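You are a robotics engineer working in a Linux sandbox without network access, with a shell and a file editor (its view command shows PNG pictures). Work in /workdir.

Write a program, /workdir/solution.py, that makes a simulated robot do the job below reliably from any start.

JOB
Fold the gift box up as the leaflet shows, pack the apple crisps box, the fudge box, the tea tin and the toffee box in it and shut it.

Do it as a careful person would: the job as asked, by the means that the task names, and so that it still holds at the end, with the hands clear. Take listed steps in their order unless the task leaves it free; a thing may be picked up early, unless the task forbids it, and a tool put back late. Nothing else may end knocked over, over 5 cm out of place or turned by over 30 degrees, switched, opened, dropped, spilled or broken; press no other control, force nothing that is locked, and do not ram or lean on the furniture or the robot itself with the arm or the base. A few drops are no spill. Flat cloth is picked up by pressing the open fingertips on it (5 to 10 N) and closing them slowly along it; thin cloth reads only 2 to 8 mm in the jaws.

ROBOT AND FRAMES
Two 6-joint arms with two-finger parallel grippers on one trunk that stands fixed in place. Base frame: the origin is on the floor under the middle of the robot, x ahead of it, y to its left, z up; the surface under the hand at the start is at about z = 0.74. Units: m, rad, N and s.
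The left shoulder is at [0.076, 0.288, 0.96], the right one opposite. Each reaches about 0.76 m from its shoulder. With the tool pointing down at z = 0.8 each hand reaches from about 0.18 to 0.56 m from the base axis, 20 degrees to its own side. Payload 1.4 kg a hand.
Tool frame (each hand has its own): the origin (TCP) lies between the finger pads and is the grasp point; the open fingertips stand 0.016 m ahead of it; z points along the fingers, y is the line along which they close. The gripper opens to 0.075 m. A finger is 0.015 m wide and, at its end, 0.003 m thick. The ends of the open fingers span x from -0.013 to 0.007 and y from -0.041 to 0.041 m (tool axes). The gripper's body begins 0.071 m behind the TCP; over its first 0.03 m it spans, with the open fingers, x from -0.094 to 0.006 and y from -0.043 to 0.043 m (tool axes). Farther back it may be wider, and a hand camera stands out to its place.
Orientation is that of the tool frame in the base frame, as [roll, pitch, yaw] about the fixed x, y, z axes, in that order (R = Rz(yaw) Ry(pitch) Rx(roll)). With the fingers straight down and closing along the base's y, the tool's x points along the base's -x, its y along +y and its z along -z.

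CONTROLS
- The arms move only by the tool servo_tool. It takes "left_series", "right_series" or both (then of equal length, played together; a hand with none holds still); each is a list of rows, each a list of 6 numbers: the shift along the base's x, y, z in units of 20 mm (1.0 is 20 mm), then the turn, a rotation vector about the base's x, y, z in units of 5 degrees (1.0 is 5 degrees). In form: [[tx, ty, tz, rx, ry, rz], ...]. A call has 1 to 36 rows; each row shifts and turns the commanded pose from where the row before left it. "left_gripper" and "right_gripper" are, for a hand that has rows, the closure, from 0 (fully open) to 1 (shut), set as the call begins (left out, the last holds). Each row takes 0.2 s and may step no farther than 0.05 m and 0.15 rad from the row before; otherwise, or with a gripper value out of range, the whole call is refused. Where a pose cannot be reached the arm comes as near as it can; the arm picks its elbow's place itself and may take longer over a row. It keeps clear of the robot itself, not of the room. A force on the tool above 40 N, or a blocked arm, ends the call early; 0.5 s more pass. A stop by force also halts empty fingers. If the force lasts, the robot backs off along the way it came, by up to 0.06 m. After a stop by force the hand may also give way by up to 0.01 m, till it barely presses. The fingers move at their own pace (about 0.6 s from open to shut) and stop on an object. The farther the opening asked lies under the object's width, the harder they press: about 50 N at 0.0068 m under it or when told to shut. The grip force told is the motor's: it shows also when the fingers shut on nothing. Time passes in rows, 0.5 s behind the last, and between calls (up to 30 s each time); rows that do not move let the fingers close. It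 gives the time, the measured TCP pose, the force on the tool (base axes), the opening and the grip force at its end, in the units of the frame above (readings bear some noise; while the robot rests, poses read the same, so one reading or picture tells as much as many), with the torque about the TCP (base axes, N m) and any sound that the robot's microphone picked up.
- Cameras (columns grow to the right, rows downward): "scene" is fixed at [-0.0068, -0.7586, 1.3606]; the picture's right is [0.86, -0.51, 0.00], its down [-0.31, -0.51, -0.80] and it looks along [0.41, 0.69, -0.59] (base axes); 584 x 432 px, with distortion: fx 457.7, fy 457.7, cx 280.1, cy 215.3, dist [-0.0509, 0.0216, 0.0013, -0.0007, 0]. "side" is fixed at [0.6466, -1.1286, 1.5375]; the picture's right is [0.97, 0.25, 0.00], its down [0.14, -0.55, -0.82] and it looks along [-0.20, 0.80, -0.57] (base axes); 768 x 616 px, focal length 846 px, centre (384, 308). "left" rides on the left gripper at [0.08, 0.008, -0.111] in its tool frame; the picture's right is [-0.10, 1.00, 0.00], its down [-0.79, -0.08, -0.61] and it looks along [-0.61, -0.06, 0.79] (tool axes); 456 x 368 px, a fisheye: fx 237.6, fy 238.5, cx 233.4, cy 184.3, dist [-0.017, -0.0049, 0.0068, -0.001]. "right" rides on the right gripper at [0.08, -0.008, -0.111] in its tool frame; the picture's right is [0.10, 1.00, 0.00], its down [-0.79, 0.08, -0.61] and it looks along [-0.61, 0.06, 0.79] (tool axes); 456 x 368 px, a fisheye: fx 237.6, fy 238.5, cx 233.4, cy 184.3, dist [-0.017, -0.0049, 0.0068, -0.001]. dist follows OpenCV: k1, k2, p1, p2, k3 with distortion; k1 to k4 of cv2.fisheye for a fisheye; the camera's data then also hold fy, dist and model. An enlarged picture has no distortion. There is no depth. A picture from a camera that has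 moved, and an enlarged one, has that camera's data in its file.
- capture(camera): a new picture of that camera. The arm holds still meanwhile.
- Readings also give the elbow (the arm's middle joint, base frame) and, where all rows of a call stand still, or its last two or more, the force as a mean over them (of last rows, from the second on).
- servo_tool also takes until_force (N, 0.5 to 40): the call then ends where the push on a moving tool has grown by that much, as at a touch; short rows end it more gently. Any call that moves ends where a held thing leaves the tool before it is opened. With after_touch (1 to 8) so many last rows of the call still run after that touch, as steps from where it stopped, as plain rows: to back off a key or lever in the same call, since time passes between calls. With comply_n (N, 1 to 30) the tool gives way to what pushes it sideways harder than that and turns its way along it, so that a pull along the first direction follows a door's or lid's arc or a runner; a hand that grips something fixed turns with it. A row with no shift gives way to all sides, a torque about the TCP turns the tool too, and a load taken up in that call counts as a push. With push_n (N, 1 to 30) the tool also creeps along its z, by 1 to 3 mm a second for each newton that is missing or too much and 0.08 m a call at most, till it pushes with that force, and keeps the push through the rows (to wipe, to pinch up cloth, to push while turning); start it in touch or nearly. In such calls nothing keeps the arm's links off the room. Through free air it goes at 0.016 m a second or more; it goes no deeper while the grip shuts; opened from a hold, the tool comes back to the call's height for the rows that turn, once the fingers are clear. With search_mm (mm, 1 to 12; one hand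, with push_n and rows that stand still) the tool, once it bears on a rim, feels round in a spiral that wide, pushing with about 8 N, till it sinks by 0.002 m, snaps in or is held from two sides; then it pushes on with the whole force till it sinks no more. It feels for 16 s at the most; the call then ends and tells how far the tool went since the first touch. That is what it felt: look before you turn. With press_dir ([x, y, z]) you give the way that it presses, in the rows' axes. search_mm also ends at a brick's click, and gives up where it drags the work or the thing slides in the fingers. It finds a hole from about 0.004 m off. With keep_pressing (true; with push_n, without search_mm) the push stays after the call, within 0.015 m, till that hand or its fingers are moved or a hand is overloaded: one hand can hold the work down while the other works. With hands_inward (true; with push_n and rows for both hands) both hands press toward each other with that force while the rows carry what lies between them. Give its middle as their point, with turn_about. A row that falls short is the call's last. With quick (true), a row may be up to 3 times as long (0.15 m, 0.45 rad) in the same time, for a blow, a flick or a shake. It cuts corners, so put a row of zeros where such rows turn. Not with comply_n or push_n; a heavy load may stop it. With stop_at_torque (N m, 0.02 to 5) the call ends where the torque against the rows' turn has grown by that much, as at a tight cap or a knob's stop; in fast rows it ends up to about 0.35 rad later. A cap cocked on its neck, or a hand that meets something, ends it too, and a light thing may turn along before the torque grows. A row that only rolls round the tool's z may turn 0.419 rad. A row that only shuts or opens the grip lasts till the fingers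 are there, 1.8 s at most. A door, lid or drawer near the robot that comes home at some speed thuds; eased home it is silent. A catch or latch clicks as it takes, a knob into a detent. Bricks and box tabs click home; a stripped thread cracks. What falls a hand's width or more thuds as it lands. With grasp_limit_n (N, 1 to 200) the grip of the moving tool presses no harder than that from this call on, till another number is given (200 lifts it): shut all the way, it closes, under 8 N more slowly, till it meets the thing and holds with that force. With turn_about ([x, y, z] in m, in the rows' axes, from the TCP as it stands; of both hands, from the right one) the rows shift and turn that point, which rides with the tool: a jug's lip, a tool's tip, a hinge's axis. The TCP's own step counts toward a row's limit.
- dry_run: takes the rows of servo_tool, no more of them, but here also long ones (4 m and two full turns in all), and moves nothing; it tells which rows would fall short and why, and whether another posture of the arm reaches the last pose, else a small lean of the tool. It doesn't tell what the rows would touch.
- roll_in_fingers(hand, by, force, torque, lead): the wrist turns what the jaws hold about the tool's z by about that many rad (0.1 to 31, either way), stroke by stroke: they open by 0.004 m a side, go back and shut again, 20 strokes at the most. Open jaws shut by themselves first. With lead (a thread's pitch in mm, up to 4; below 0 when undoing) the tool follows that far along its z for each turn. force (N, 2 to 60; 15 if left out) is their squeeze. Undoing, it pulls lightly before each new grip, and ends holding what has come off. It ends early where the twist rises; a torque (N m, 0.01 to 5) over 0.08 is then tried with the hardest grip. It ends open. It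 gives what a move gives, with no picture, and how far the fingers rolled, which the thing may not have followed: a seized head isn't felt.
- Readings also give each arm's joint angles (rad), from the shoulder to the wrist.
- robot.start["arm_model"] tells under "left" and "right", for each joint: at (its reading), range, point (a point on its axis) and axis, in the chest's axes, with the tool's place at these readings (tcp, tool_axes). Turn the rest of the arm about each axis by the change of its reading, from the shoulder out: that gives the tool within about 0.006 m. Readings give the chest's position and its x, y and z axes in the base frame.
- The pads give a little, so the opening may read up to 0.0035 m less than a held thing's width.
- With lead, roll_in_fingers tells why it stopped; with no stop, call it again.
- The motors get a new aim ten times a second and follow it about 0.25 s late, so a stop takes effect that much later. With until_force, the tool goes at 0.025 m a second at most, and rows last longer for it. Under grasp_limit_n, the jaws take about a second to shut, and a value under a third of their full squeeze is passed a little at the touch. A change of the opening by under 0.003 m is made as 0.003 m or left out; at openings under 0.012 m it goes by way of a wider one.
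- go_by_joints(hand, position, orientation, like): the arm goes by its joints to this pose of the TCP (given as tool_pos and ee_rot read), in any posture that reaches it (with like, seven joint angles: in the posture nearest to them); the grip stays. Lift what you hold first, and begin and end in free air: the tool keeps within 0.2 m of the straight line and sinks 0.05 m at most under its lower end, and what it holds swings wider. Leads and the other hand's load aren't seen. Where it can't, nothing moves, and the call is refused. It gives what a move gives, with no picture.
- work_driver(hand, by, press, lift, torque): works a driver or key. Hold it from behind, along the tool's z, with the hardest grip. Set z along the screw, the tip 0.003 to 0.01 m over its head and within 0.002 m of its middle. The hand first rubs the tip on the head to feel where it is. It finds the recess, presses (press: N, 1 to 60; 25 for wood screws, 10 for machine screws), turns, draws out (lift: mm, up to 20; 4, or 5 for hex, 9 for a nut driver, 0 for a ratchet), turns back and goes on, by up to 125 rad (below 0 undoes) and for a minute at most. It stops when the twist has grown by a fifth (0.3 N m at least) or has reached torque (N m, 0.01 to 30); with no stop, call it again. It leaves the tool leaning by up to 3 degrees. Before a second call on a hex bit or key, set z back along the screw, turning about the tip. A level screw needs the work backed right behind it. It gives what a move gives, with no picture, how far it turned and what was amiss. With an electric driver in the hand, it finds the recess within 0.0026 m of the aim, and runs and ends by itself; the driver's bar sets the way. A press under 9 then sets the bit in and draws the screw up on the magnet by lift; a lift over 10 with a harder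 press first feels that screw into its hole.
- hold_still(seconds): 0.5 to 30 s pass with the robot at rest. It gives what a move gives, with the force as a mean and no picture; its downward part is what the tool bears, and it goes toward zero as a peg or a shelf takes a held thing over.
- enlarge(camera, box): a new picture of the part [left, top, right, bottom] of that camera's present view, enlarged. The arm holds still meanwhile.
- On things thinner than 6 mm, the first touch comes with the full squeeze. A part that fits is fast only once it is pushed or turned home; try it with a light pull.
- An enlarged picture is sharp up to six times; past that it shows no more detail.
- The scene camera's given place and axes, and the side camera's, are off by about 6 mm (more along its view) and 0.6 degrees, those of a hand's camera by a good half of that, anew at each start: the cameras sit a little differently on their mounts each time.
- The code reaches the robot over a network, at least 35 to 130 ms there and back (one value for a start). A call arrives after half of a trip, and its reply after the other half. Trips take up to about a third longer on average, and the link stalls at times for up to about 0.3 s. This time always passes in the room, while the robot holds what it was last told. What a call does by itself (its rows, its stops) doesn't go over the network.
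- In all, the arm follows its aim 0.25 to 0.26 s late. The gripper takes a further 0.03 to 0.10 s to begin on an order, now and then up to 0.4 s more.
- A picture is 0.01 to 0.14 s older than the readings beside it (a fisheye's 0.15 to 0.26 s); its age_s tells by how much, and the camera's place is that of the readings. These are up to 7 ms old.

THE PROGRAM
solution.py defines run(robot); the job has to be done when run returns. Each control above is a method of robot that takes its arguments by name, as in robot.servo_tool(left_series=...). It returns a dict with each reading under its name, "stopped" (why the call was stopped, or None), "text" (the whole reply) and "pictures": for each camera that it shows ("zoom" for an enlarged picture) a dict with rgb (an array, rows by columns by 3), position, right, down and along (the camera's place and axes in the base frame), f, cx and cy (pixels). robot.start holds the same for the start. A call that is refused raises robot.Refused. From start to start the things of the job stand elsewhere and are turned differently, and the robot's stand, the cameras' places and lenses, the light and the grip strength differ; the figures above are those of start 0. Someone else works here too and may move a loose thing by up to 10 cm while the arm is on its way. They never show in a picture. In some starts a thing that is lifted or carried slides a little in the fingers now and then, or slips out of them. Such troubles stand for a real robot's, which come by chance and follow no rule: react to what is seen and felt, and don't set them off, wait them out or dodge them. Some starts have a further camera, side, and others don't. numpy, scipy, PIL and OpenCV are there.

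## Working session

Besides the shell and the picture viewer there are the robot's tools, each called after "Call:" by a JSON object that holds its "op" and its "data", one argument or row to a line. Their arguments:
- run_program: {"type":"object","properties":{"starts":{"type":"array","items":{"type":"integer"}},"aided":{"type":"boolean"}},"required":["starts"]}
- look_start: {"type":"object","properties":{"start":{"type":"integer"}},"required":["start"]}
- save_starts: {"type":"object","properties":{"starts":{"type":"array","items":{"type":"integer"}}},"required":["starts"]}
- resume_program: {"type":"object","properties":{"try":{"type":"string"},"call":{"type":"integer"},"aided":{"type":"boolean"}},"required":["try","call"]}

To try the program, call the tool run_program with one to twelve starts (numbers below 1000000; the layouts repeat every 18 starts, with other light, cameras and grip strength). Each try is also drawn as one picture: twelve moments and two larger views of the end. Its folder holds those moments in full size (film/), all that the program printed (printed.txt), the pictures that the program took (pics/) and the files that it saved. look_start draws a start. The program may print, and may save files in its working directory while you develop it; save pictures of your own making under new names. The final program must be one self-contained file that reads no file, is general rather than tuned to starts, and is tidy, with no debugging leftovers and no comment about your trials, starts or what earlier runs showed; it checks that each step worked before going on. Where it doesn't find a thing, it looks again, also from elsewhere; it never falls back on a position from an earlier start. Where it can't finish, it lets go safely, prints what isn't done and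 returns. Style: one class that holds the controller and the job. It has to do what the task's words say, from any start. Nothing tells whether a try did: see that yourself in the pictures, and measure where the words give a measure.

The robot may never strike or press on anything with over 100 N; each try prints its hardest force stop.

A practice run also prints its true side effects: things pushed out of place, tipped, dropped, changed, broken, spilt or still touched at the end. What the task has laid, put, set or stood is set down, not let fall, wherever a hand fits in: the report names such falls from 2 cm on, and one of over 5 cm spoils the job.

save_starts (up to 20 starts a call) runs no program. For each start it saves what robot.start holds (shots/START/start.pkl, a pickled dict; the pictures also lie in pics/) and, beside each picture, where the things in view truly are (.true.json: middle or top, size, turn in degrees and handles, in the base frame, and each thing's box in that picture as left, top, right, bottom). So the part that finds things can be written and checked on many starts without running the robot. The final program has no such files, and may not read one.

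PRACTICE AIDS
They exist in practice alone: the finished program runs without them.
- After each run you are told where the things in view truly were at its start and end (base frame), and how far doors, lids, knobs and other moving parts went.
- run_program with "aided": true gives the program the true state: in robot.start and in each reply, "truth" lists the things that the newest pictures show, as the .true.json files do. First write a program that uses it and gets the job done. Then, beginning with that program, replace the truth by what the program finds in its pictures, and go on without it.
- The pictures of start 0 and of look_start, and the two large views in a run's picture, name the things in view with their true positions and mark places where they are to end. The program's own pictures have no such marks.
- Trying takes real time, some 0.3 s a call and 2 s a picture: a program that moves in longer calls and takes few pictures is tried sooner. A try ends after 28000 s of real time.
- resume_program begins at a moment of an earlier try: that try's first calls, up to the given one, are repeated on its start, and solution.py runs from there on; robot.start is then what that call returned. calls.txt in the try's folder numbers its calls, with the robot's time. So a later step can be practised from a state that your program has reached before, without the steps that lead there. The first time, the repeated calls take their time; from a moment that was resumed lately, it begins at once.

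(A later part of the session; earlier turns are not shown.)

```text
  [111] sight apple crisps box misfit 0.025 [376. 230.   8.] true [0.383, 0.232, 0.755] -172.0 0 gaps 75.0 75.0
  [120] sight apple crisps box misfit 0.022 [376. 232.   8.] true [0.383, 0.234, 0.755] -173.0 0 gaps 75.0 75.0
  [123] sight apple crisps box misfit 0.024 [376. 233.   8.] true [0.383, 0.234, 0.755] -173.0 0 gaps 75.0 75.0
  [132] sight apple crisps box misfit 0.022 [377. 236.   8.] true [0.383, 0.238, 0.755] -172.0 0 gaps 75.0 75.0
  [135] sight apple crisps box misfit 0.024 [376. 236.   8.] true [0.383, 0.238, 0.755] -172.0 0 gaps 75.0 75.0
  [144] sight apple crisps box misfit 0.023 [376. 238.   7.] true [0.383, 0.24, 0.755] -173.0 0 gaps 75.0 75.0
  [147] sight apple crisps box misfit 0.024 [376. 239.   8.] true [0.383, 0.24, 0.755] -173.0 0 gaps 75.0 75.0
Traceback (most recent call last):
  File "solution.py", line 1619, in go
    getattr(s, name)(*args)
    ~~~~~~~~~~~~~~~~^^^^^^^
  File "solution.py", line 804, in clear_table
    self.park(name)
    ~~~~~~~~~^^^^^^
  File "solution.py", line 777, in park
    offset, tool = self.pick(hand, name)
                   ~~~~~~~~~^^^^^^^^^^^^
  File "solution.py", line 766, in pick
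    raise RuntimeError('the %s could not be picked up' % name)
RuntimeError: the apple crisps box could not be picked up

  [154] failed:  | err 0 0 -0.0 tilt 0 gaps 75.0 75.0

start 5: the program ran to its end; ended at 561 s after 318 calls; force stops 0; side effects: none; picture: runs/092_start5/film.png
truly, at the start (base frame, m): gift box middle [0.304, -0.066, 0.741], turned -119.0 degrees; apple crisps box middle [0.404, 0.214, 0.755], turned -54.0 degrees; gift box inside top [0.307, -0.068, 0.743], turned -119.0 degrees; fudge box middle [0.554, 0.044, 0.753], turned 81.0 degrees; tea tin middle [0.42, -0.559, 0.756], turned -13.0 degrees; toffee box middle [0.413, -0.341, 0.752], turned -100.0 degrees; gift box right back ear middle [0.321, -0.222, 0.741], turned to 0.0 degrees (shut 90.0, open 0.0); gift box right wall top middle [0.22, -0.214, 0.741], turned to 0.0 degrees (shut 90.0, open 0.0); gift box right inner wall middle [0.204, -0.244, 0.741], turned to 0.0 degrees (shut 90.0, open 0.0); gift box right outer wall middle [0.238, -0.184, 0.741], turned to 0.0 degrees (shut 90.0, open 0.0); gift box right lid wing middle [0.409, -0.258, 0.741], turned to 0.0 degrees (shut 90.0, open 0.0); gift box left front ear middle [0.286, 0.09, 0.741], turned to -0.0 degrees (shut 90.0, open 0.0); gift box front wall middle [0.223, -0.021, 0.741], turned to 0.0 degrees (shut 90.0, open 0.0); gift box left outer wall middle [0.37, 0.052, 0.741], turned to 0.0 degrees (shut 90.0, open 0.0); gift box left wall top middle [0.387, 0.082, 0.741], turned to 0.0 degrees (shut 90.0, open 0.0); gift box back wall middle [0.385, -0.112, 0.741], turned to -0.0 degrees (shut 90.0, open 0.0)
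truly, at the end (base frame, m): gift box middle [0.414, -0.01, 0.741], turned -111.0 degrees; apple crisps box middle [0.3, 0.436, 0.755], turned -53.0 degrees; gift box inside top [0.418, -0.011, 0.743], turned -111.0 degrees; fudge box middle [0.409, 0.463, 0.753], turned -54.0 degrees; tea tin middle [0.42, -0.559, 0.756], turned -13.0 degrees; toffee box middle [0.301, -0.445, 0.752], turned -125.0 degrees; gift box front wall middle [0.327, 0.024, 0.743], turned to 3.6 degrees (shut 90.0, open 0.0); gift box right front ear middle [0.283, -0.095, 0.743], turned to 0.1 degrees (shut 90.0, open 0.0); gift box right outer wall middle [0.365, -0.135, 0.742], turned to 0.2 degrees (shut 90.0, open 0.0); gift box right back ear middle [0.44, -0.125, 0.782], turned to 92.7 degrees (shut 90.0, open 0.0); gift box right wall top middle [0.353, -0.168, 0.742], turned to -0.1 degrees (shut 90.0, open 0.0); gift box right inner wall middle [0.34, -0.2, 0.742], turned to -0.0 degrees (shut 90.0, open 0.0); gift box back wall middle [0.493, -0.04, 0.762], turned to 41.3 degrees (shut 90.0, open 0.0); gift box left front ear middle [0.374, 0.142, 0.743], turned to 0.2 degrees (shut 90.0, open 0.0); gift box left back ear middle [0.512, 0.06, 0.782], turned to 89.1 degrees (shut 90.0, open 0.0); gift box left outer wall middle [0.463, 0.116, 0.742], turned to 0.0 degrees (shut 90.0, open 0.0)
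truly, parts that move: gift box right back ear turns from 90 (shut) to 0 (open) degrees: 0 at the start, 0 to 172 on the way, 92.7 at the end; gift box right wall top turns from 90 (shut) to 0 (open) degrees: 0 at the start, -0.1 to 0 on the way, -0.1 at the end; gift box right inner wall turns from 90 (shut) to 0 (open) degrees: 0 at the start, 0 to 0 on the way, -0 at the end; gift box right outer wall turns from 90 (shut) to 0 (open) degrees: 0 at the start, 0 to 0.4 on the way, 0.2 at the end; gift box right lid wing turns from 90 (shut) to 0 (open) degrees: 0 at the start, 0 to 0 on the way, 0 at the end; gift box left front ear turns from 90 (shut) to 0 (open) degrees: -0 at the start, -0 to 0.2 on the way, 0.2 at the end; gift box front wall turns from 90 (shut) to 0 (open) degrees: 0 at the start, 0 to 3.9 on the way, 3.6 at the end; gift box left outer wall turns from 90 (shut) to 0 (open) degrees: 0 at the start, 0 to 0.1 on the way, 0 at the end
oved -0 -2 0.0  | err -0.4 2.5 0.2 rbe=90 lbe=88
  [210] stroke: rbe=93 bw=64 lbe=88 | err -18 0 3.6 tilt 0 gaps 0.0 1.9
  [213] fit l n 165 409 -9 -16.4 moved -15 1 3.6 back=64(0) | err -2.1 -0.6 0.0 rbe=93 bw=64 lbe=88
  [222] stroke: lbe=88 bw=92 | err -4 -5 1.6 tilt 0 gaps 2.2 25.9
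  [229] fit l n 184 429 -15 -19.0 moved 5 -5 1.0 back=46(0) | err -5.7 -0.8 -0.4 lbe=89 bw=45
== back_wall  call 230  t=420
  [233] fit r n 178 423 -16 -19.1 moved -6 -1 -0.1  | err 0.2 -0.2 -0.3 rbe=93 bw=45 lbe=89
  [240] pried: fw=3 rbe=93 bw=44 lbe=89 | err -2 1 -0.3 tilt 0 gaps 26.2 28.8
  [245] fit r n 150 422 -13 -19.3 moved -1 3 -0.2 front=3(2) | err 0.4 -3.0 -0.1 fw=3 rbe=93 bw=44 lbe=89
  [248] fit r n 164 422 -14 -19.1 moved -0 -1 0.2 front=3(2) | err 0.9 -2.0 -0.3 fw=3 rbe=93 bw=44 lbe=89
  [254] pried: fw=2 rbe=93 bw=43 lbe=89 | err -1 0 -1.3 tilt 0 gaps 26.2 29.1
  [259] fit r n 151 421 -12 -19.8 moved -1 2 -0.6 front=2(1) | err 0.8 -2.7 -0.6 fw=2 rbe=93 bw=43 lbe=89
  [262] fit r n 164 421 -13 -19.6 moved -0 -1 0.2 front=2(2) | err 0.9 -1.5 -0.8 fw=2 rbe=93 bw=43 lbe=89
  [269] pried: fw=3 rbe=93 bw=43 lbe=89 | err -1 1 -0.8 tilt 0 gaps 26.2 25.3
  [274] fit r n 147 420 -11 -20.0 moved -1 2 -0.4 front=2(2) | err 1.0 -1.8 -0.4 fw=2 rbe=93 bw=43 lbe=89
  [277] fit r n 163 419 -12 -19.8 moved -0 -1 0.2 front=3(2) | err 1.3 -1.0 -0.6 fw=2 rbe=93 bw=43 lbe=89
  [283] pried: fw=2 rbe=93 bw=42 lbe=89 | err -1 1 -0.6 tilt 0 gaps 26.2 24.0
  [288] fit r n 147 418 -10 -20.6 moved -1 2 -0.8 front=3(2) | err 1.5 -2.1 0.2 fw=2 rbe=93 bw=42 lbe=89
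  [291] fit r n 154 418 -10 -20.4 moved -1 -0 0.2 front=2(2) | err 2.1 -1.8 -0.0 fw=2 rbe=93 bw=42 lbe=89
  [298] pried: fw=3 rbe=93 bw=42 lbe=89 | err -2 1 -1.0 tilt 0 gaps 26.2 24.6
  [303] fit r n 140 416 -7 -20.9 moved -2 3 -0.5 front=3(1) | err 0.9 -2.4 -0.5 fw=2 rbe=93 bw=42 lbe=89
  [306] fit r n 163 415 -8 -20.7 moved -0 -1 0.2 front=3(2) | err 1.3 -1.7 -0.7 fw=2 rbe=93 bw=42 lbe=89
  [312] pried: fw=4 rbe=93 bw=41 lbe=89 | err 0 -1 -0.7 tilt 0 gaps 26.2 14.7
  [317] fit r n 141 414 -6 -21.3 moved -1 2 -0.6 front=3(2) | err 1.4 -2.4 -0.1 fw=4 rbe=93 bw=41 lbe=89
Traceback (most recent call last):
  File "solution.py", line 1619, in go
    getattr(s, name)(*args)
    ~~~~~~~~~~~~~~~~^^^^^^^
  File "solution.py", line 1019, in front_wall
    raise RuntimeError('the front wall could not be lifted')
RuntimeError: the front wall could not be lifted

  [318] failed: fw=4 rbe=93 bw=41 lbe=89 | err 1 -2 -0.1 tilt 0 gaps 26.2 74.9

start 6: the program ran to its end; ended at 976 s after 613 calls; force stops 1, the hardest at 41 N; side effects: gift box is still touched; gift box right front ear is still touched; gift box right back ear is still touched; picture: runs/092_start6/film.png
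truly, at the start (base frame, m): gift box middle [0.388, -0.132, 0.741], turned -64.0 degrees; apple crisps box middle [0.586, 0.159, 0.755], turned 161.0 degrees; gift box inside top [0.392, -0.13, 0.743], turned -64.0 degrees; fudge box middle [0.328, 0.277, 0.753], turned -89.0 degrees; tea tin middle [0.637, -0.442, 0.756], turned -158.0 degrees; toffee box middle [0.356, -0.412, 0.752], turned -166.0 degrees; gift box left inner wall middle [0.299, 0.052, 0.741], turned to 0.0 degrees (shut 90.0, open 0.0); gift box left wall top middle [0.314, 0.021, 0.741], turned to 0.0 degrees (shut 90.0, open 0.0); gift box left outer wall middle [0.329, -0.01, 0.741], turned to 0.0 degrees (shut 90.0, open 0.0); gift box left front ear middle [0.25, -0.057, 0.741], turned to -0.0 degrees (shut 90.0, open 0.0); gift box left back ear middle [0.415, 0.023, 0.741], turned to 0.0 degrees (shut 90.0, open 0.0); gift box front wall middle [0.305, -0.172, 0.741], turned to 0.0 degrees (shut 90.0, open 0.0); gift box right front ear middle [0.361, -0.286, 0.741], turned to -0.0 degrees (shut 90.0, open 0.0); gift box right outer wall middle [0.447, -0.253, 0.741], turned to 0.0 degrees (shut 90.0, open 0.0); gift box right wall top middle [0.462, -0.284, 0.741], turned to 0.0 degrees (shut 90.0, open 0.0); gift box right inner wall middle [0.477, -0.315, 0.741], turned to 0.0 degrees (shut 90.0, open 0.0)
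truly, at the end (base frame, m): gift box middle [0.443, -0.023, 0.741], turned -97.0 degrees; apple crisps box middle [0.437, 0.469, 0.755], turned -55.0 degrees; gift box inside top [0.447, -0.024, 0.743], turned -97.0 degrees; fudge box middle [0.33, 0.442, 0.753], turned 125.0 degrees; tea tin middle [0.429, -0.447, 0.756], turned -124.0 degrees; toffee box middle [0.33, -0.44, 0.752], turned -125.0 degrees; gift box right front ear middle [0.394, -0.115, 0.775], turned to 97.2 degrees (shut 90.0, open 0.0); gift box right outer wall middle [0.428, -0.154, 0.757], turned to 28.6 degrees (shut 90.0, open 0.0); gift box right back ear middle [0.465, -0.123, 0.771], turned to 97.5 degrees (shut 90.0, open 0.0); gift box right wall top middle [0.424, -0.182, 0.775], turned to 44.2 degrees (shut 90.0, open 0.0); gift box right inner wall middle [0.423, -0.192, 0.808], turned to 0.6 degrees (shut 90.0, open 0.0); gift box front wall middle [0.378, -0.016, 0.773], turned to 83.2 degrees (shut 90.0, open 0.0); gift box back wall middle [0.503, -0.03, 0.773], turned to 91.4 degrees (shut 90.0, open 0.0); gift box left lid wing middle [0.516, 0.084, 0.865], turned to -0.9 degrees (shut 90.0, open 0.0); gift box right lid wing middle [0.489, -0.145, 0.865], turned to -1.3 degrees (shut 90.0, open 0.0); gift box lid middle [0.502, -0.03, 0.864], turned to -1.3 degrees (shut 90.0, open 0.0)
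truly, parts that move: gift box left inner wall turns from 90 (shut) to 0 (open) degrees: 0 at the start, -5.4 to 117 on the way, 69.2 at the end; gift box left wall top turns from 90 (shut) to 0 (open) degrees: 0 at the start, -0.1 to 109.1 on the way, 66.1 at the end; gift box left outer wall turns from 90 (shut) to 0 (open) degrees: 0 at the start, -1.4 to 90.8 on the way, 90.2 at the end; gift box left front ear turns from 90 (shut) to 0 (open) degrees: -0 at the start, -0.9 to 172 on the way, 90 at the end; gift box left back ear turns from 90 (shut) to 0 (open) degrees: 0 at the start, 0 to 172 on the way, 90.1 at the end; gift box front wall turns from 90 (shut) to 0 (open) degrees: 0 at the start, 0 to 124.8 on the way, 83.2 at the end; gift box right front ear turns from 90 (shut) to 0 (open) degrees: -0 at the start, -0.9 to 172 on the way, 97.2 at the end; gift box right outer wall turns from 90 (shut) to 0 (open) degrees: 0 at the start, 0 to 83 on the way, 28.6 at the end
e=90 rwt=44 | err 3 2 -2.3 tilt 0 gaps 8.8 2.5
    at l tip [ 21.4 103.1  18. ] F [-2.2  1.6  1.9] gap 8.8
23.6
  [536] squeezed: low=90 liw=110 lbe=90 rfe=95 lwt=70 row=28 rbe=97 lfe=90 rwt=44 | err 3 2 -2.3 tilt 0 gaps 9.5 2.5
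    at l tip [ 24.  103.8  19.9] F [-1.7  1.   1.3] gap 9.5
4.4
  [545] squeezed: low=90 liw=111 lbe=90 rfe=95 lwt=69 row=28 rbe=97 lfe=90 rwt=44 | err 3 2 -2.3 tilt 0 gaps 8.8 2.5
    at l tip [ 24.3 103.2  19.2] F [-3.5  2.   0.4] gap 8.8
31.4
  [555] latched 0: low=90 liw=109 lbe=90 rfe=95 lwt=70 row=28 rbe=97 lfe=90 rwt=44 | err 3 2 -2.3 tilt 0 gaps 30.4 2.5
  [559] fit l n 289 446 -15 -11.3 moved 3 2 -1.6  | err -0.6 -0.6 0.3 rfe=95 row=28 rbe=97 rwt=44 fw=83 bw=91
  [563] funnel: rfe=95 row=28 lwt=70 rbe=97 low=90 liw=109 lbe=90 lfe=90 rwt=44 | err -1 -1 0.3 tilt 0 gaps 58.0 2.5
  [567] outer up: rfe=95 lwt=70 row=28 rbe=97 low=90 liw=109 lbe=90 rwt=44 lfe=90 llw=-10 | err 2 -0 -1.7 tilt 1 gaps 40.9 2.7
  [572] rolled: rfe=95 row=28 rbe=97 low=90 lwt=66 lbe=90 liw=100 rwt=44 lfe=90 | err 4 -1 -2.7 tilt 0 gaps 30.2 2.7
  [574] squeezed: low=90 lbe=90 rfe=95 lwt=66 row=28 rbe=97 liw=93 lfe=90 rwt=44 | err 4 -1 -2.7 tilt 0 gaps 0.0 2.7
    at l tip [ 37.8 119.7  37.5] F [-2.5  3.9  7.1] gap 0.0
3.1
  [580] squeezed: lbe=90 rfe=96 row=28 low=90 rbe=98 lwt=66 liw=79 rwt=44 lfe=90 | err 2 -1 -1.7 tilt 0 gaps 0.0 2.7
    at l tip [ 39.8 127.3  29.6] F [2.5 3.9 1.7] gap 0.0
2.4
  [589] squeezed: rfe=96 lbe=90 row=28 low=90 rbe=98 lwt=66 liw=72 rwt=44 lfe=90 | err 1 -2 -0.7 tilt 0 gaps 0.0 2.5
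    at l tip [ 37.  128.4  26.6] F [1.  4.6 0.4] gap 0.0
39.5
  [598] squeezed: rfe=96 lbe=90 low=90 row=28 rbe=98 lwt=66 liw=70 rwt=44 lfe=90 | err 1 -2 -0.7 tilt 0 gaps 0.0 2.5
    at l tip [ 34.9 128.5  25.5] F [1.6 5.4 0.7] gap 0.0
41.4
  [608] latched 0: rfe=96 row=28 rbe=98 low=90 lbe=90 lwt=66 rwt=44 lfe=90 liw=70 | err -0 -4 -0.7 tilt 0 gaps 29.0 2.5
  [612] fit l n 227 438 -24 -6.7 moved -7 -1 4.6  | err -0.7 0.8 -0.3 rfe=97 row=29 rbe=98 rwt=44 fw=83 bw=91
Traceback (most recent call last):
  File "solution.py", line 1619, in go
    getattr(s, name)(*args)
    ~~~~~~~~~~~~~~~~^^^^^^^
  File "solution.py", line 1284, in roll_sides
    self.close_side(first)
    ~~~~~~~~~~~~~~~^^^^^^^
  File "solution.py", line 1263, in close_side
    raise RuntimeError('the tabs of a side wall did not click')
RuntimeError: the tabs of a side wall did not click

  [613] failed: rfe=97 row=29 rbe=98 rwt=44 fw=83 bw=91 | err -1 1 -0.3 tilt 0 gaps 75.1 2.5

start 7: the program ran to its end; ended at 1224 s after 755 calls; force stops 0; side effects: none; picture: runs/092_start7/film.png
truly, at the start (base frame, m): gift box middle [0.268, 0.026, 0.741], turned -79.0 degrees; apple crisps box middle [0.315, 0.445, 0.755], turned -5.0 degrees; gift box inside top [0.272, 0.027, 0.743], turned -79.0 degrees; fudge box middle [0.404, 0.326, 0.753], turned 176.0 degrees; tea tin middle [0.305, -0.29, 0.756], turned -17.0 degrees; toffee box middle [0.45, -0.153, 0.752], turned 37.0 degrees; gift box right outer wall middle [0.293, -0.107, 0.741], turned to 0.0 degrees (shut 90.0, open 0.0); gift box left back ear middle [0.334, 0.168, 0.741], turned to 0.0 degrees (shut 90.0, open 0.0); gift box right wall top middle [0.3, -0.141, 0.741], turned to 0.0 degrees (shut 90.0,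 open 0.0); gift box right back ear middle [0.382, -0.082, 0.741], turned to 0.0 degrees (shut 90.0, open 0.0); gift box right inner wall middle [0.307, -0.174, 0.741], turned to 0.0 degrees (shut 90.0, open 0.0); gift box left lid wing middle [0.428, 0.175, 0.741], turned to 0.0 degrees (shut 90.0, open 0.0); gift box left outer wall middle [0.242, 0.158, 0.741], turned to 0.0 degrees (shut 90.0, open 0.0); gift box left wall top middle [0.235, 0.193, 0.741], turned to 0.0 degrees (shut 90.0, open 0.0); gift box right front ear middle [0.202, -0.117, 0.741], turned to -0.0 degrees (shut 90.0, open 0.0); gift box left inner wall middle [0.229, 0.226, 0.741], turned to 0.0 degrees (shut 90.0, open 0.0)
truly, at the end (base frame, m): gift box middle [0.471, 0.0, 0.741], turned -84.0 degrees; apple crisps box middle [0.5, 0.046, 0.758], turned -85.0 degrees; gift box inside top [0.475, 0.001, 0.743], turned -84.0 degrees; fudge box middle [0.507, -0.03, 0.756], turned -88.0 degrees; tea tin middle [0.452, -0.046, 0.759], turned 95.0 degrees; toffee box middle [0.446, 0.03, 0.755], turned 94.0 degrees; gift box tuck flap middle [0.391, -0.008, 0.847], turned to 18.7 degrees (shut 90.0, open 0.0); gift box lid middle [0.475, 0.001, 0.825], turned to 68.5 degrees (shut 90.0, open 0.0); gift box front wall middle [0.41, -0.006, 0.773], turned to 90.3 degrees (shut 90.0, open 0.0); gift box right lid wing middle [0.475, -0.092, 0.804], turned to 88.5 degrees (shut 90.0, open 0.0); gift box right wall top middle [0.481, -0.099, 0.805], turned to 82.3 degrees (shut 90.0, open 0.0); gift box right front ear middle [0.447, -0.103, 0.772], turned to 89.6 degrees (shut 90.0, open 0.0); gift box left lid wing middle [0.457, 0.092, 0.804], turned to 88.2 degrees (shut 90.0, open 0.0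); gift box right inner wall middle [0.48, -0.096, 0.774], turned to 97.0 degrees (shut 90.0, open 0.0); gift box left wall top middle [0.461, 0.1, 0.804], turned to 94.5 degrees (shut 90.0, open 0.0); gift box right outer wall middle [0.481, -0.103, 0.773], turned to 89.6 degrees (shut 90.0, open 0.0)
truly, parts that move: gift box right outer wall turns from 90 (shut) to 0 (open) degrees: 0 at the start, 0 to 90.4 on the way, 89.6 at the end; gift box left back ear turns from 90 (shut) to 0 (open) degrees: 0 at the start, 0 to 172 on the way, 89.5 at the end; gift box right wall top turns from 90 (shut) to 0 (open) degrees: 0 at the start, 0 to 105.4 on the way, 82.3 at the end; gift box right back ear turns from 90 (shut) to 0 (open) degrees: 0 at the start, 0 to 172 on the way, 89.6 at the end; gift box right inner wall turns from 90 (shut) to 0 (open) degrees: 0 at the start, -2.1 to 109.8 on the way, 97 at the end; gift box left lid wing turns from 90 (shut) to 0 (open) degrees: 0 at the start, -6.3 to 106.7 on the way, 88.2 at the end; gift box left outer wall turns from 90 (shut) to 0 (open) degrees: 0 at the start, -2.6 to 90.4 on the way, 89.6 at the end; gift box left wall top turns from 90 (shut) to 0 (open) degrees: 0 at the start, -0.5 to 109 on the way, 94.5 at the end
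.752] 55.0 0 gaps 74.8 75.1
  [664] sight toffee box misfit 0.013 [ 406. -476.   55.] true [0.404, -0.476, 0.752] 55.0 0 gaps 74.8 75.1
  [671] sight toffee box misfit 0.017 [ 407. -477.   53.] true [0.405, -0.477, 0.752] 54.0 0 gaps 74.8 40.2
  [679] set down: fw=89 liw=99 lfe=90 low=90 lwt=80 lbe=90 bw=90 riw=97 rfe=90 | err -3 0 -0.4 tilt 0 gaps 74.8 40.2
    down r tip [-24.3  38.1  15.3] F [-0.2 -1.7  3.9] gap 40.2
  [684] fit r n 198 399 -8 0.7 moved -2 0 1.3  | err -2.2 1.0 -0.7 rwt=82 rfe=90 riw=97 row=90 fw=89 rbe=90 bw=90
  seen toffee box 0.47039157
  [687] packed: rwt=82 rfe=90 riw=97 row=90 fw=89 rbe=90 bw=90 | err -2 1 -0.7 tilt 0 gaps 74.8 75.1
== pack_items  call 688  t=1089
  [692] fit l n 621 398 -11 -0.0 moved -1 -4 -0.8 lid=-0(0) | err -0.8 4.5 0.1 lwt=80 lbe=90 rwt=82 low=90 liw=99 row=90
  [700] fit r n 498 402 -3 0.1 moved 4 8 0.1 lid=1(0) | err -4.9 -3.1 -0.1 lwt=80 lbe=90 low=90 liw=99 lfe=90 bw=90
  [706] wings: llw=93 rlw=95 lwt=80 rwt=82 rfe=90 lfe=90 liw=99 riw=97 low=90 row=90 | err -2 -4 0.1 tilt 0 gaps 2.2 2.2
  [712] fit r n 256 432 -2 1.2 moved -3 -2 1.2 lid=51(0) | err 1.2 -1.1 -1.1 llw=93 lwt=80 lfe=90 liw=99 low=90 lbe=90 lid=50 fw=89 tf=-10 bw=91
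  [719] propped: lfe=90 llw=88 lwt=80 liw=99 low=90 tf=4 lbe=90 fw=90 rlw=88 lid=50 | err 8 -2 -0.1 tilt 0 gaps 0.0 64.0
  [726] flap: lfe=90 lwt=95 llw=107 low=90 liw=86 tf=33 rfe=90 rwt=82 rlw=89 fw=90 | err 8 -2 -0.1 tilt 0 gaps 0.0 37.8
  [730] carried: rfe=90 tf=44 fw=90 rwt=82 rlw=89 riw=97 lwt=95 row=90 lid=86 lfe=90 | err 16 -1 2.9 tilt 0 gaps 0.0 37.8
  [735] shut: tf=20 lwt=95 llw=88 lfe=90 low=90 liw=86 rlw=88 lid=68 rwt=82 rfe=90 | err 17 -1 2.9 tilt 0 gaps 0.0 59.7
  [739] fit r n 228 447 -2 5.1 moved 15 1 4.0 lid=69(0) | err 1.8 -1.8 -1.1 rwt=82 rlw=88 rfe=90 row=90 riw=97 rbe=90 tf=20 lid=68 fw=90 bw=91
  [745] fit r n 231 456 -1 5.6 moved 9 1 0.5 lid=70(0) | err 0.1 -1.9 -0.6 rwt=82 rlw=88 row=90 rfe=90 riw=97 rbe=90 lid=68 tf=19 fw=90 bw=91
  [751] fit r n 243 462 0 6.1 moved 6 1 0.4 lid=70(0) | err 0.5 -1.6 -0.0 rwt=82 rlw=88 row=90 rfe=90 riw=97 rbe=90 lid=68 tf=19 fw=90 bw=91
Traceback (most recent call last):
  File "solution.py", line 1619, in go
    getattr(s, name)(*args)
    ~~~~~~~~~~~~~~~~^^^^^^^
  File "solution.py", line 1465, in shut_lid
    raise RuntimeError('the lid did not stay shut')
RuntimeError: the lid did not stay shut

  [755] failed: tf=19 lid=68 fw=90 rlw=88 rwt=82 rfe=90 llw=88 riw=97 lwt=94 row=90 | err 8 -1 -0.0 tilt 0 gaps 0.0 0.0

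start 8: the program ran to its end; ended at 1231 s after 742 calls; force stops 0; side effects: none; picture: runs/092_start8/film.png
truly, at the start (base frame, m): gift box middle [0.264, -0.056, 0.741], turned -76.0 degrees; apple crisps box middle [0.253, 0.288, 0.755], turned -28.0 degrees; gift box inside top [0.268, -0.055, 0.743], turned -76.0 degrees; fudge box middle [0.452, 0.18, 0.753], turned -159.0 degrees; tea tin middle [0.533, -0.336, 0.756], turned 16.0 degrees; toffee box middle [0.487, -0.254, 0.752], turned -153.0 degrees; gift box left outer wall middle [0.23, 0.074, 0.741], turned to 0.0 degrees (shut 90.0, open 0.0); gift box left back ear middle [0.321, 0.09, 0.741], turned to 0.0 degrees (shut 90.0, open 0.0); gift box left wall top middle [0.222, 0.108, 0.741], turned to 0.0 degrees (shut 90.0, open 0.0); gift box left inner wall middle [0.213, 0.141, 0.741], turned to 0.0 degrees (shut 90.0, open 0.0); gift box back wall middle [0.354, -0.033, 0.741], turned to -0.0 degrees (shut 90.0, open 0.0); gift box left front ear middle [0.143, 0.044, 0.741], turned to -0.0 degrees (shut 90.0, open 0.0); gift box left lid wing middle [0.415, 0.102, 0.741], turned to 0.0 degrees (shut 90.0, open 0.0); gift box front wall middle [0.174, -0.079, 0.741], turned to 0.0 degrees (shut 90.0, open 0.0); gift box lid middle [0.443, -0.01, 0.741], turned to -0.0 degrees (shut 90.0, open 0.0); gift box right back ear middle [0.385, -0.157, 0.741], turned to 0.0 degrees (shut 90.0, open 0.0)
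truly, at the end (base frame, m): gift box middle [0.46, -0.006, 0.741], turned -88.0 degrees; apple crisps box middle [0.496, 0.037, 0.758], turned -88.0 degrees; gift box inside top [0.464, -0.006, 0.743], turned -88.0 degrees; fudge box middle [0.497, -0.037, 0.756], turned 93.0 degrees; tea tin middle [0.441, -0.049, 0.759], turned 93.0 degrees; toffee box middle [0.438, 0.028, 0.755], turned -91.0 degrees; gift box tuck flap middle [0.38, -0.009, 0.845], turned to 20.6 degrees (shut 90.0, open 0.0); gift box lid middle [0.464, -0.006, 0.825], turned to 68.7 degrees (shut 90.0, open 0.0); gift box front wall middle [0.399, -0.008, 0.773], turned to 90.3 degrees (shut 90.0, open 0.0); gift box right lid wing middle [0.458, -0.099, 0.803], turned to 88.5 degrees (shut 90.0, open 0.0); gift box right wall top middle [0.464, -0.106, 0.805], turned to 81.9 degrees (shut 90.0, open 0.0); gift box right front ear middle [0.43, -0.107, 0.772], turned to 89.6 degrees (shut 90.0, open 0.0); gift box left lid wing middle [0.452, 0.087, 0.803], turned to 88.5 degrees (shut 90.0, open 0.0); gift box right inner wall middle [0.464, -0.102, 0.774], turned to 97.4 degrees (shut 90.0, open 0.0); gift box left wall top middle [0.456, 0.094, 0.804], turned to 91.8 degrees (shut 90.0, open 0.0); gift box right outer wall middle [0.464, -0.109, 0.773], turned to 89.6 degrees (shut 90.0, open 0.0)
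truly, parts that move: gift box left outer wall turns from 90 (shut) to 0 (open) degrees: 0 at the start, -2.5 to 90.4 on the way, 89.6 at the end; gift box left back ear turns from 90 (shut) to 0 (open) degrees: 0 at the start, 0 to 172 on the way, 89.6 at the end; gift box left wall top turns from 90 (shut) to 0 (open) degrees: 0 at the start, -0.7 to 107.2 on the way, 91.8 at the end; gift box left inner wall turns from 90 (shut) to 0 (open) degrees: 0 at the start, -1.4 to 110.8 on the way, 87.5 at the end; gift box back wall turns from 90 (shut) to 0 (open) degrees: -0 at the start, -0.1 to 92.2 on the way, 91.2 at the end; gift box left front ear turns from 90 (shut) to 0 (open) degrees: -0 at the start, -75.2 to 172 on the way, 89.5 at the end; gift box left lid wing turns from 90 (shut) to 0 (open) degrees: 0 at the start, -5.4 to 105.8 on the way, 88.5 at the end; gift box front wall turns from 90 (shut) to 0 (open) degrees: 0 at the start, 0 to 160.6 on the way, 90.3 at the end
443, 0.752] -124.0 0 gaps 74.9 74.9
  [650] sight toffee box misfit 0.015 [ 404. -445.   56.] true [0.406, -0.443, 0.752] -124.0 0 gaps 74.9 74.9
  [657] sight toffee box misfit 0.017 [ 405. -445.   56.] true [0.406, -0.443, 0.752] -124.0 0 gaps 74.9 40.3
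  [665] set down: fw=89 liw=98 lfe=90 low=90 lwt=81 lbe=90 bw=90 riw=97 rfe=90 | err -4 0 0.9 tilt 0 gaps 74.9 39.5
    down r tip [-26.   34.9  15.9] F [-0.9 -1.8  1.5] gap 39.5
  [670] fit r n 197 381 -1 2.0 moved -7 -0 1.8  | err -1.7 0.6 0.1 rwt=82 rfe=90 riw=97 row=90 fw=89 rbe=90 bw=90
  seen toffee box 0.459232
  [673] packed: rwt=82 rfe=90 riw=97 row=90 fw=89 rbe=90 bw=90 | err -2 1 0.1 tilt 0 gaps 74.9 74.9
== pack_items  call 674  t=1092
  [678] fit l n 612 380 -6 1.3 moved -1 -5 -0.8 lid=-0(0) | err -0.4 5.3 0.9 lwt=81 rwt=82 lbe=90 low=90 liw=98 rfe=90
  [686] fit r n 599 381 1 2.4 moved 1 7 1.2 lid=1(0) | err -1.9 -1.6 -0.3 lwt=81 lbe=90 low=90 liw=98 lfe=90 bw=90
  [693] wings: llw=94 rlw=92 lwt=81 rwt=82 rfe=90 lfe=90 liw=98 riw=97 row=90 low=90 | err -3 -5 0.1 tilt 0 gaps 2.1 2.1
  [699] fit r n 232 431 -6 -0.0 moved -4 -6 -0.0 lid=50(0) | err 1.7 1.3 0.1 llw=94 lwt=81 lfe=90 liw=98 low=90 lbe=90 fw=89 lid=50 tf=-6 bw=91
  [706] propped: lfe=90 llw=88 lwt=81 liw=98 low=90 tf=4 lbe=90 fw=90 rlw=88 lid=49 | err 4 0 -0.9 tilt 0 gaps 0.0 63.7
  [713] flap: lfe=90 lwt=93 llw=106 low=90 liw=88 tf=34 rfe=90 rwt=82 rlw=89 fw=90 | err 4 0 -0.9 tilt 0 gaps 0.0 37.4
  [717] carried: rfe=90 tf=44 rwt=82 fw=90 rlw=89 riw=97 lwt=92 row=90 lfe=90 lid=87 | err 10 -1 1.1 tilt 0 gaps 0.0 37.4
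  [722] shut: tf=21 lwt=92 llw=88 lfe=90 low=90 liw=88 rlw=88 rwt=82 lid=68 lbe=90 | err 10 -1 1.1 tilt 0 gaps 0.0 59.5
  [726] fit r n 221 439 -8 1.5 moved 9 -2 1.5 lid=69(0) | err 1.1 1.8 -0.4 rwt=82 rlw=88 row=90 rfe=90 riw=97 rbe=90 lid=68 tf=21 fw=90 bw=91
  [732] fit r n 220 445 -9 1.6 moved 6 -1 0.1 lid=70(0) | err 0.5 2.6 -0.5 rwt=82 rlw=88 row=90 rfe=90 riw=97 rbe=90 lid=68 tf=21 fw=90 bw=91
  [738] fit r n 218 453 -9 2.5 moved 8 0 0.9 lid=70(0) | err 0.2 3.2 -0.4 rwt=82 rlw=88 row=90 rfe=90 riw=97 rbe=90 lid=69 tf=21 fw=90 bw=91
Traceback (most recent call last):
  File "solution.py", line 1619, in go
    getattr(s, name)(*args)
    ~~~~~~~~~~~~~~~~^^^^^^^
  File "solution.py", line 1465, in shut_lid
    raise RuntimeError('the lid did not stay shut')
RuntimeError: the lid did not stay shut

  [742] failed: tf=21 lid=69 fw=90 rlw=88 rwt=82 rfe=90 llw=88 riw=97 lwt=92 row=90 | err 7 3 -0.4 tilt 0 gaps 0.0 0.0

start 9: the program ran to its end; ended at 1247 s after 726 calls; force stops 0; side effects: none; picture: runs/092_start9/film.png
truly, at the start (base frame, m): gift box middle [0.441, -0.057, 0.741], turned -70.0 degrees; apple crisps box middle [0.585, 0.253, 0.755], turned 116.0 degrees; gift box inside top [0.444, -0.055, 0.743], turned -70.0 degrees; fudge box middle [0.693, 0.158, 0.753], turned -20.0 degrees; tea tin middle [0.704, -0.42, 0.756], turned 141.0 degrees; toffee box middle [0.549, -0.362, 0.752], turned 40.0 degrees; gift box left inner wall middle [0.37, 0.135, 0.741], turned to 0.0 degrees (shut 90.0, open 0.0); gift box right front ear middle [0.399, -0.208, 0.741], turned to -0.0 degrees (shut 90.0, open 0.0); gift box left wall top middle [0.382, 0.103, 0.741], turned to 0.0 degrees (shut 90.0, open 0.0); gift box right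 inner wall middle [0.511, -0.248, 0.741], turned to 0.0 degrees (shut 90.0, open 0.0); gift box right wall top middle [0.499, -0.216, 0.741], turned to 0.0 degrees (shut 90.0, open 0.0); gift box left outer wall middle [0.394, 0.07, 0.741], turned to 0.0 degrees (shut 90.0, open 0.0)
truly, at the end (base frame, m): gift box middle [0.47, 0.0, 0.741], turned -89.0 degrees; apple crisps box middle [0.504, 0.043, 0.758], turned -89.0 degrees; gift box inside top [0.474, 0.0, 0.743], turned -89.0 degrees; fudge box middle [0.505, -0.035, 0.756], turned -93.0 degrees; tea tin middle [0.448, -0.042, 0.759], turned -88.0 degrees; toffee box middle [0.447, 0.03, 0.755], turned 89.0 degrees; gift box tuck flap middle [0.391, -0.002, 0.833], turned to 42.0 degrees (shut 90.0, open 0.0); gift box lid middle [0.473, 0.0, 0.824], turned to 69.5 degrees (shut 90.0, open 0.0); gift box front wall middle [0.409, -0.002, 0.773], turned to 91.1 degrees (shut 90.0, open 0.0); gift box right lid wing middle [0.467, -0.093, 0.802], turned to 88.6 degrees (shut 90.0, open 0.0); gift box right wall top middle [0.472, -0.1, 0.805], turned to 81.6 degrees (shut 90.0, open 0.0); gift box right front ear middle [0.438, -0.101, 0.771], turned to 89.6 degrees (shut 90.0, open 0.0); gift box left lid wing middle [0.462, 0.092, 0.802], turned to 88.5 degrees (shut 90.0, open 0.0); gift box right inner wall middle [0.472, -0.097, 0.774], turned to 97.7 degrees (shut 90.0, open 0.0); gift box right outer wall middle [0.472, -0.104, 0.773], turned to 89.6 degrees (shut 90.0, open 0.0); gift box left wall top middle [0.467, 0.1, 0.804], turned to 91.0 degrees (shut 90.0, open 0.0)
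truly, parts that move: gift box left inner wall turns from 90 (shut) to 0 (open) degrees: 0 at the start, -1.3 to 103.2 on the way, 88.3 at the end; gift box right front ear turns from 90 (shut) to 0 (open) degrees: -0 at the start, -75.1 to 172 on the way, 89.6 at the end; gift box left wall top turns from 90 (shut) to 0 (open) degrees: 0 at the start, -0.1 to 105.7 on the way, 91 at the end; gift box right inner wall turns from 90 (shut) to 0 (open) degrees: 0 at the start, -1.5 to 109.5 on the way, 97.7 at the end; gift box right wall top turns from 90 (shut) to 0 (open) degrees: 0 at the start, 0 to 110.7 on the way, 81.6 at the end; gift box left outer wall turns from 90 (shut) to 0 (open) degrees: 0 at the start, -1.8 to 90.4 on the way, 89.6 at the end; gift box left back ear turns from 90 (shut) to 0 (open) degrees: 0 at the start, 0 to 172 on the way, 89.5 at the end; gift box left front ear turns from 90 (shut) to 0 (open) degrees: -0 at the start, -75.1 to 172 on the way, 89.6 at the end
752] 55.0 0 gaps 75.0 75.0
  [635] sight toffee box misfit 0.013 [ 381. -446.   54.] true [0.383, -0.443, 0.752] 55.0 0 gaps 75.0 75.0
  [642] sight toffee box misfit 0.015 [ 382. -446.   54.] true [0.384, -0.443, 0.752] 54.0 0 gaps 75.0 39.7
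  [650] set down: fw=89 liw=97 lfe=90 low=90 lwt=82 lbe=90 bw=90 riw=98 rfe=90 | err -3 1 0.4 tilt 0 gaps 75.0 39.7
    down r tip [-24.   33.8  14.9] F [ 0.7 -0.4  1.6] gap 39.7
  [655] fit r n 259 399 -13 -0.8 moved -5 -0 1.6  | err -2.3 1.2 -0.2 rwt=82 rfe=90 riw=98 row=90 fw=89 rbe=90 bw=90
  seen toffee box 0.44285607
  [658] packed: rwt=82 rfe=90 riw=98 row=90 fw=89 rbe=90 bw=90 | err -2 1 -0.2 tilt 0 gaps 75.0 74.5
== pack_items  call 659  t=1108
  [663] fit l n 661 396 -16 -1.5 moved -3 -3 -0.8 lid=-0(0) | err 0.3 4.2 0.5 lwt=82 lbe=90 low=90 rwt=82 liw=97 rfe=90
  [671] fit r n 416 404 -11 -0.5 moved 7 6 1.1 lid=2(0) | err -6.8 -1.6 -0.5 lwt=82 lbe=90 low=90 liw=97 lfe=90 bw=90
  [677] wings: llw=95 rlw=93 rwt=82 lwt=82 rfe=90 lfe=90 riw=98 row=90 liw=97 low=90 | err -3 -5 -1.0 tilt 0 gaps 2.1 2.1
  [683] fit r n 254 431 -5 0.2 moved -4 -5 0.2 lid=51(0) | err 0.7 0.1 -1.2 llw=95 lwt=82 lfe=90 liw=97 low=90 lbe=90 lid=51 fw=90 tf=-8 bw=91
  [690] propped: lfe=90 lwt=82 llw=88 liw=97 low=90 tf=4 lbe=90 fw=90 rlw=88 lid=49 | err 4 -1 -1.2 tilt 0 gaps 0.0 64.0
  [697] flap: lfe=90 llw=92 lwt=91 liw=88 low=90 rlw=88 tf=96 rwt=82 lid=58 lbe=90 | err 5 -1 -1.2 tilt 0 gaps 0.0 36.7
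  [701] carried: rfe=90 tf=68 rwt=82 rlw=89 fw=91 riw=98 row=90 lwt=91 lid=84 lfe=90 | err 8 0 -0.2 tilt 0 gaps 0.0 36.3
  [706] shut: tf=42 lwt=91 llw=88 lfe=90 rlw=88 low=90 liw=88 rwt=82 lid=68 rfe=90 | err 9 0 -0.2 tilt 0 gaps 0.0 60.5
  [710] fit r n 226 438 -4 0.5 moved 7 1 0.4 lid=68(1) | err 1.3 -1.0 -0.5 rwt=82 rlw=88 row=90 rfe=90 riw=98 rbe=90 lid=68 tf=42 fw=91 bw=91
  [716] fit r n 216 449 -6 1.5 moved 11 -2 1.0 lid=70(0) | err 0.6 1.7 -0.5 rwt=82 rlw=88 row=90 rfe=90 riw=98 rbe=90 lid=69 tf=42 fw=91 bw=91
  [722] fit r n 214 460 -5 1.8 moved 11 1 0.2 lid=71(1) | err 0.5 1.6 -0.8 rwt=82 rlw=89 row=90 rfe=90 riw=98 rbe=90 lid=69 tf=42 fw=91 bw=91
Traceback (most recent call last):
  File "solution.py", line 1619, in go
    getattr(s, name)(*args)
    ~~~~~~~~~~~~~~~~^^^^^^^
  File "solution.py", line 1465, in shut_lid
    raise RuntimeError('the lid did not stay shut')
RuntimeError: the lid did not stay shut

  [726] failed: tf=42 lid=70 fw=91 rlw=89 rwt=82 rfe=90 llw=88 riw=98 row=90 lwt=91 | err 10 4 -0.8 tilt 0 gaps 0.0 0.0

start 12: the program ran to its end; ended at 1380 s after 870 calls; force stops 0; side effects: gift box left side is still touched; gift box left inner is still touched; picture: runs/092_start12/film.png
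truly, at the start (base frame, m): gift box middle [0.255, 0.02, 0.741], turned -95.0 degrees; apple crisps box middle [0.466, 0.319, 0.755], turned -37.0 degrees; gift box inside top [0.259, 0.02, 0.743], turned -95.0 degrees; fudge box middle [0.405, 0.22, 0.753], turned -168.0 degrees; tea tin middle [0.362, -0.265, 0.756], turned -65.0 degrees; toffee box middle [0.541, -0.244, 0.752], turned 104.0 degrees; gift box right back ear middle [0.335, -0.115, 0.741], turned to 0.0 degrees (shut 90.0, open 0.0); gift box right outer wall middle [0.243, -0.114, 0.741], turned to 0.0 degrees (shut 90.0, open 0.0); gift box right wall top middle [0.24, -0.149, 0.741], turned to 0.0 degrees (shut 90.0, open 0.0); gift box right inner wall middle [0.237, -0.183, 0.741], turned to 0.0 degrees (shut 90.0, open 0.0); gift box right lid wing middle [0.429, -0.112, 0.741], turned to 0.0 degrees (shut 90.0, open 0.0); gift box back wall middle [0.348, 0.012, 0.741], turned to -0.0 degrees (shut 90.0, open 0.0); gift box left back ear middle [0.358, 0.139, 0.741], turned to 0.0 degrees (shut 90.0, open 0.0); gift box left outer wall middle [0.268, 0.155, 0.741], turned to 0.0 degrees (shut 90.0, open 0.0); gift box left wall top middle [0.271, 0.189, 0.741], turned to 0.0 degrees (shut 90.0, open 0.0); gift box right front ear middle [0.152, -0.098, 0.741], turned to -0.0 degrees (shut 90.0, open 0.0)
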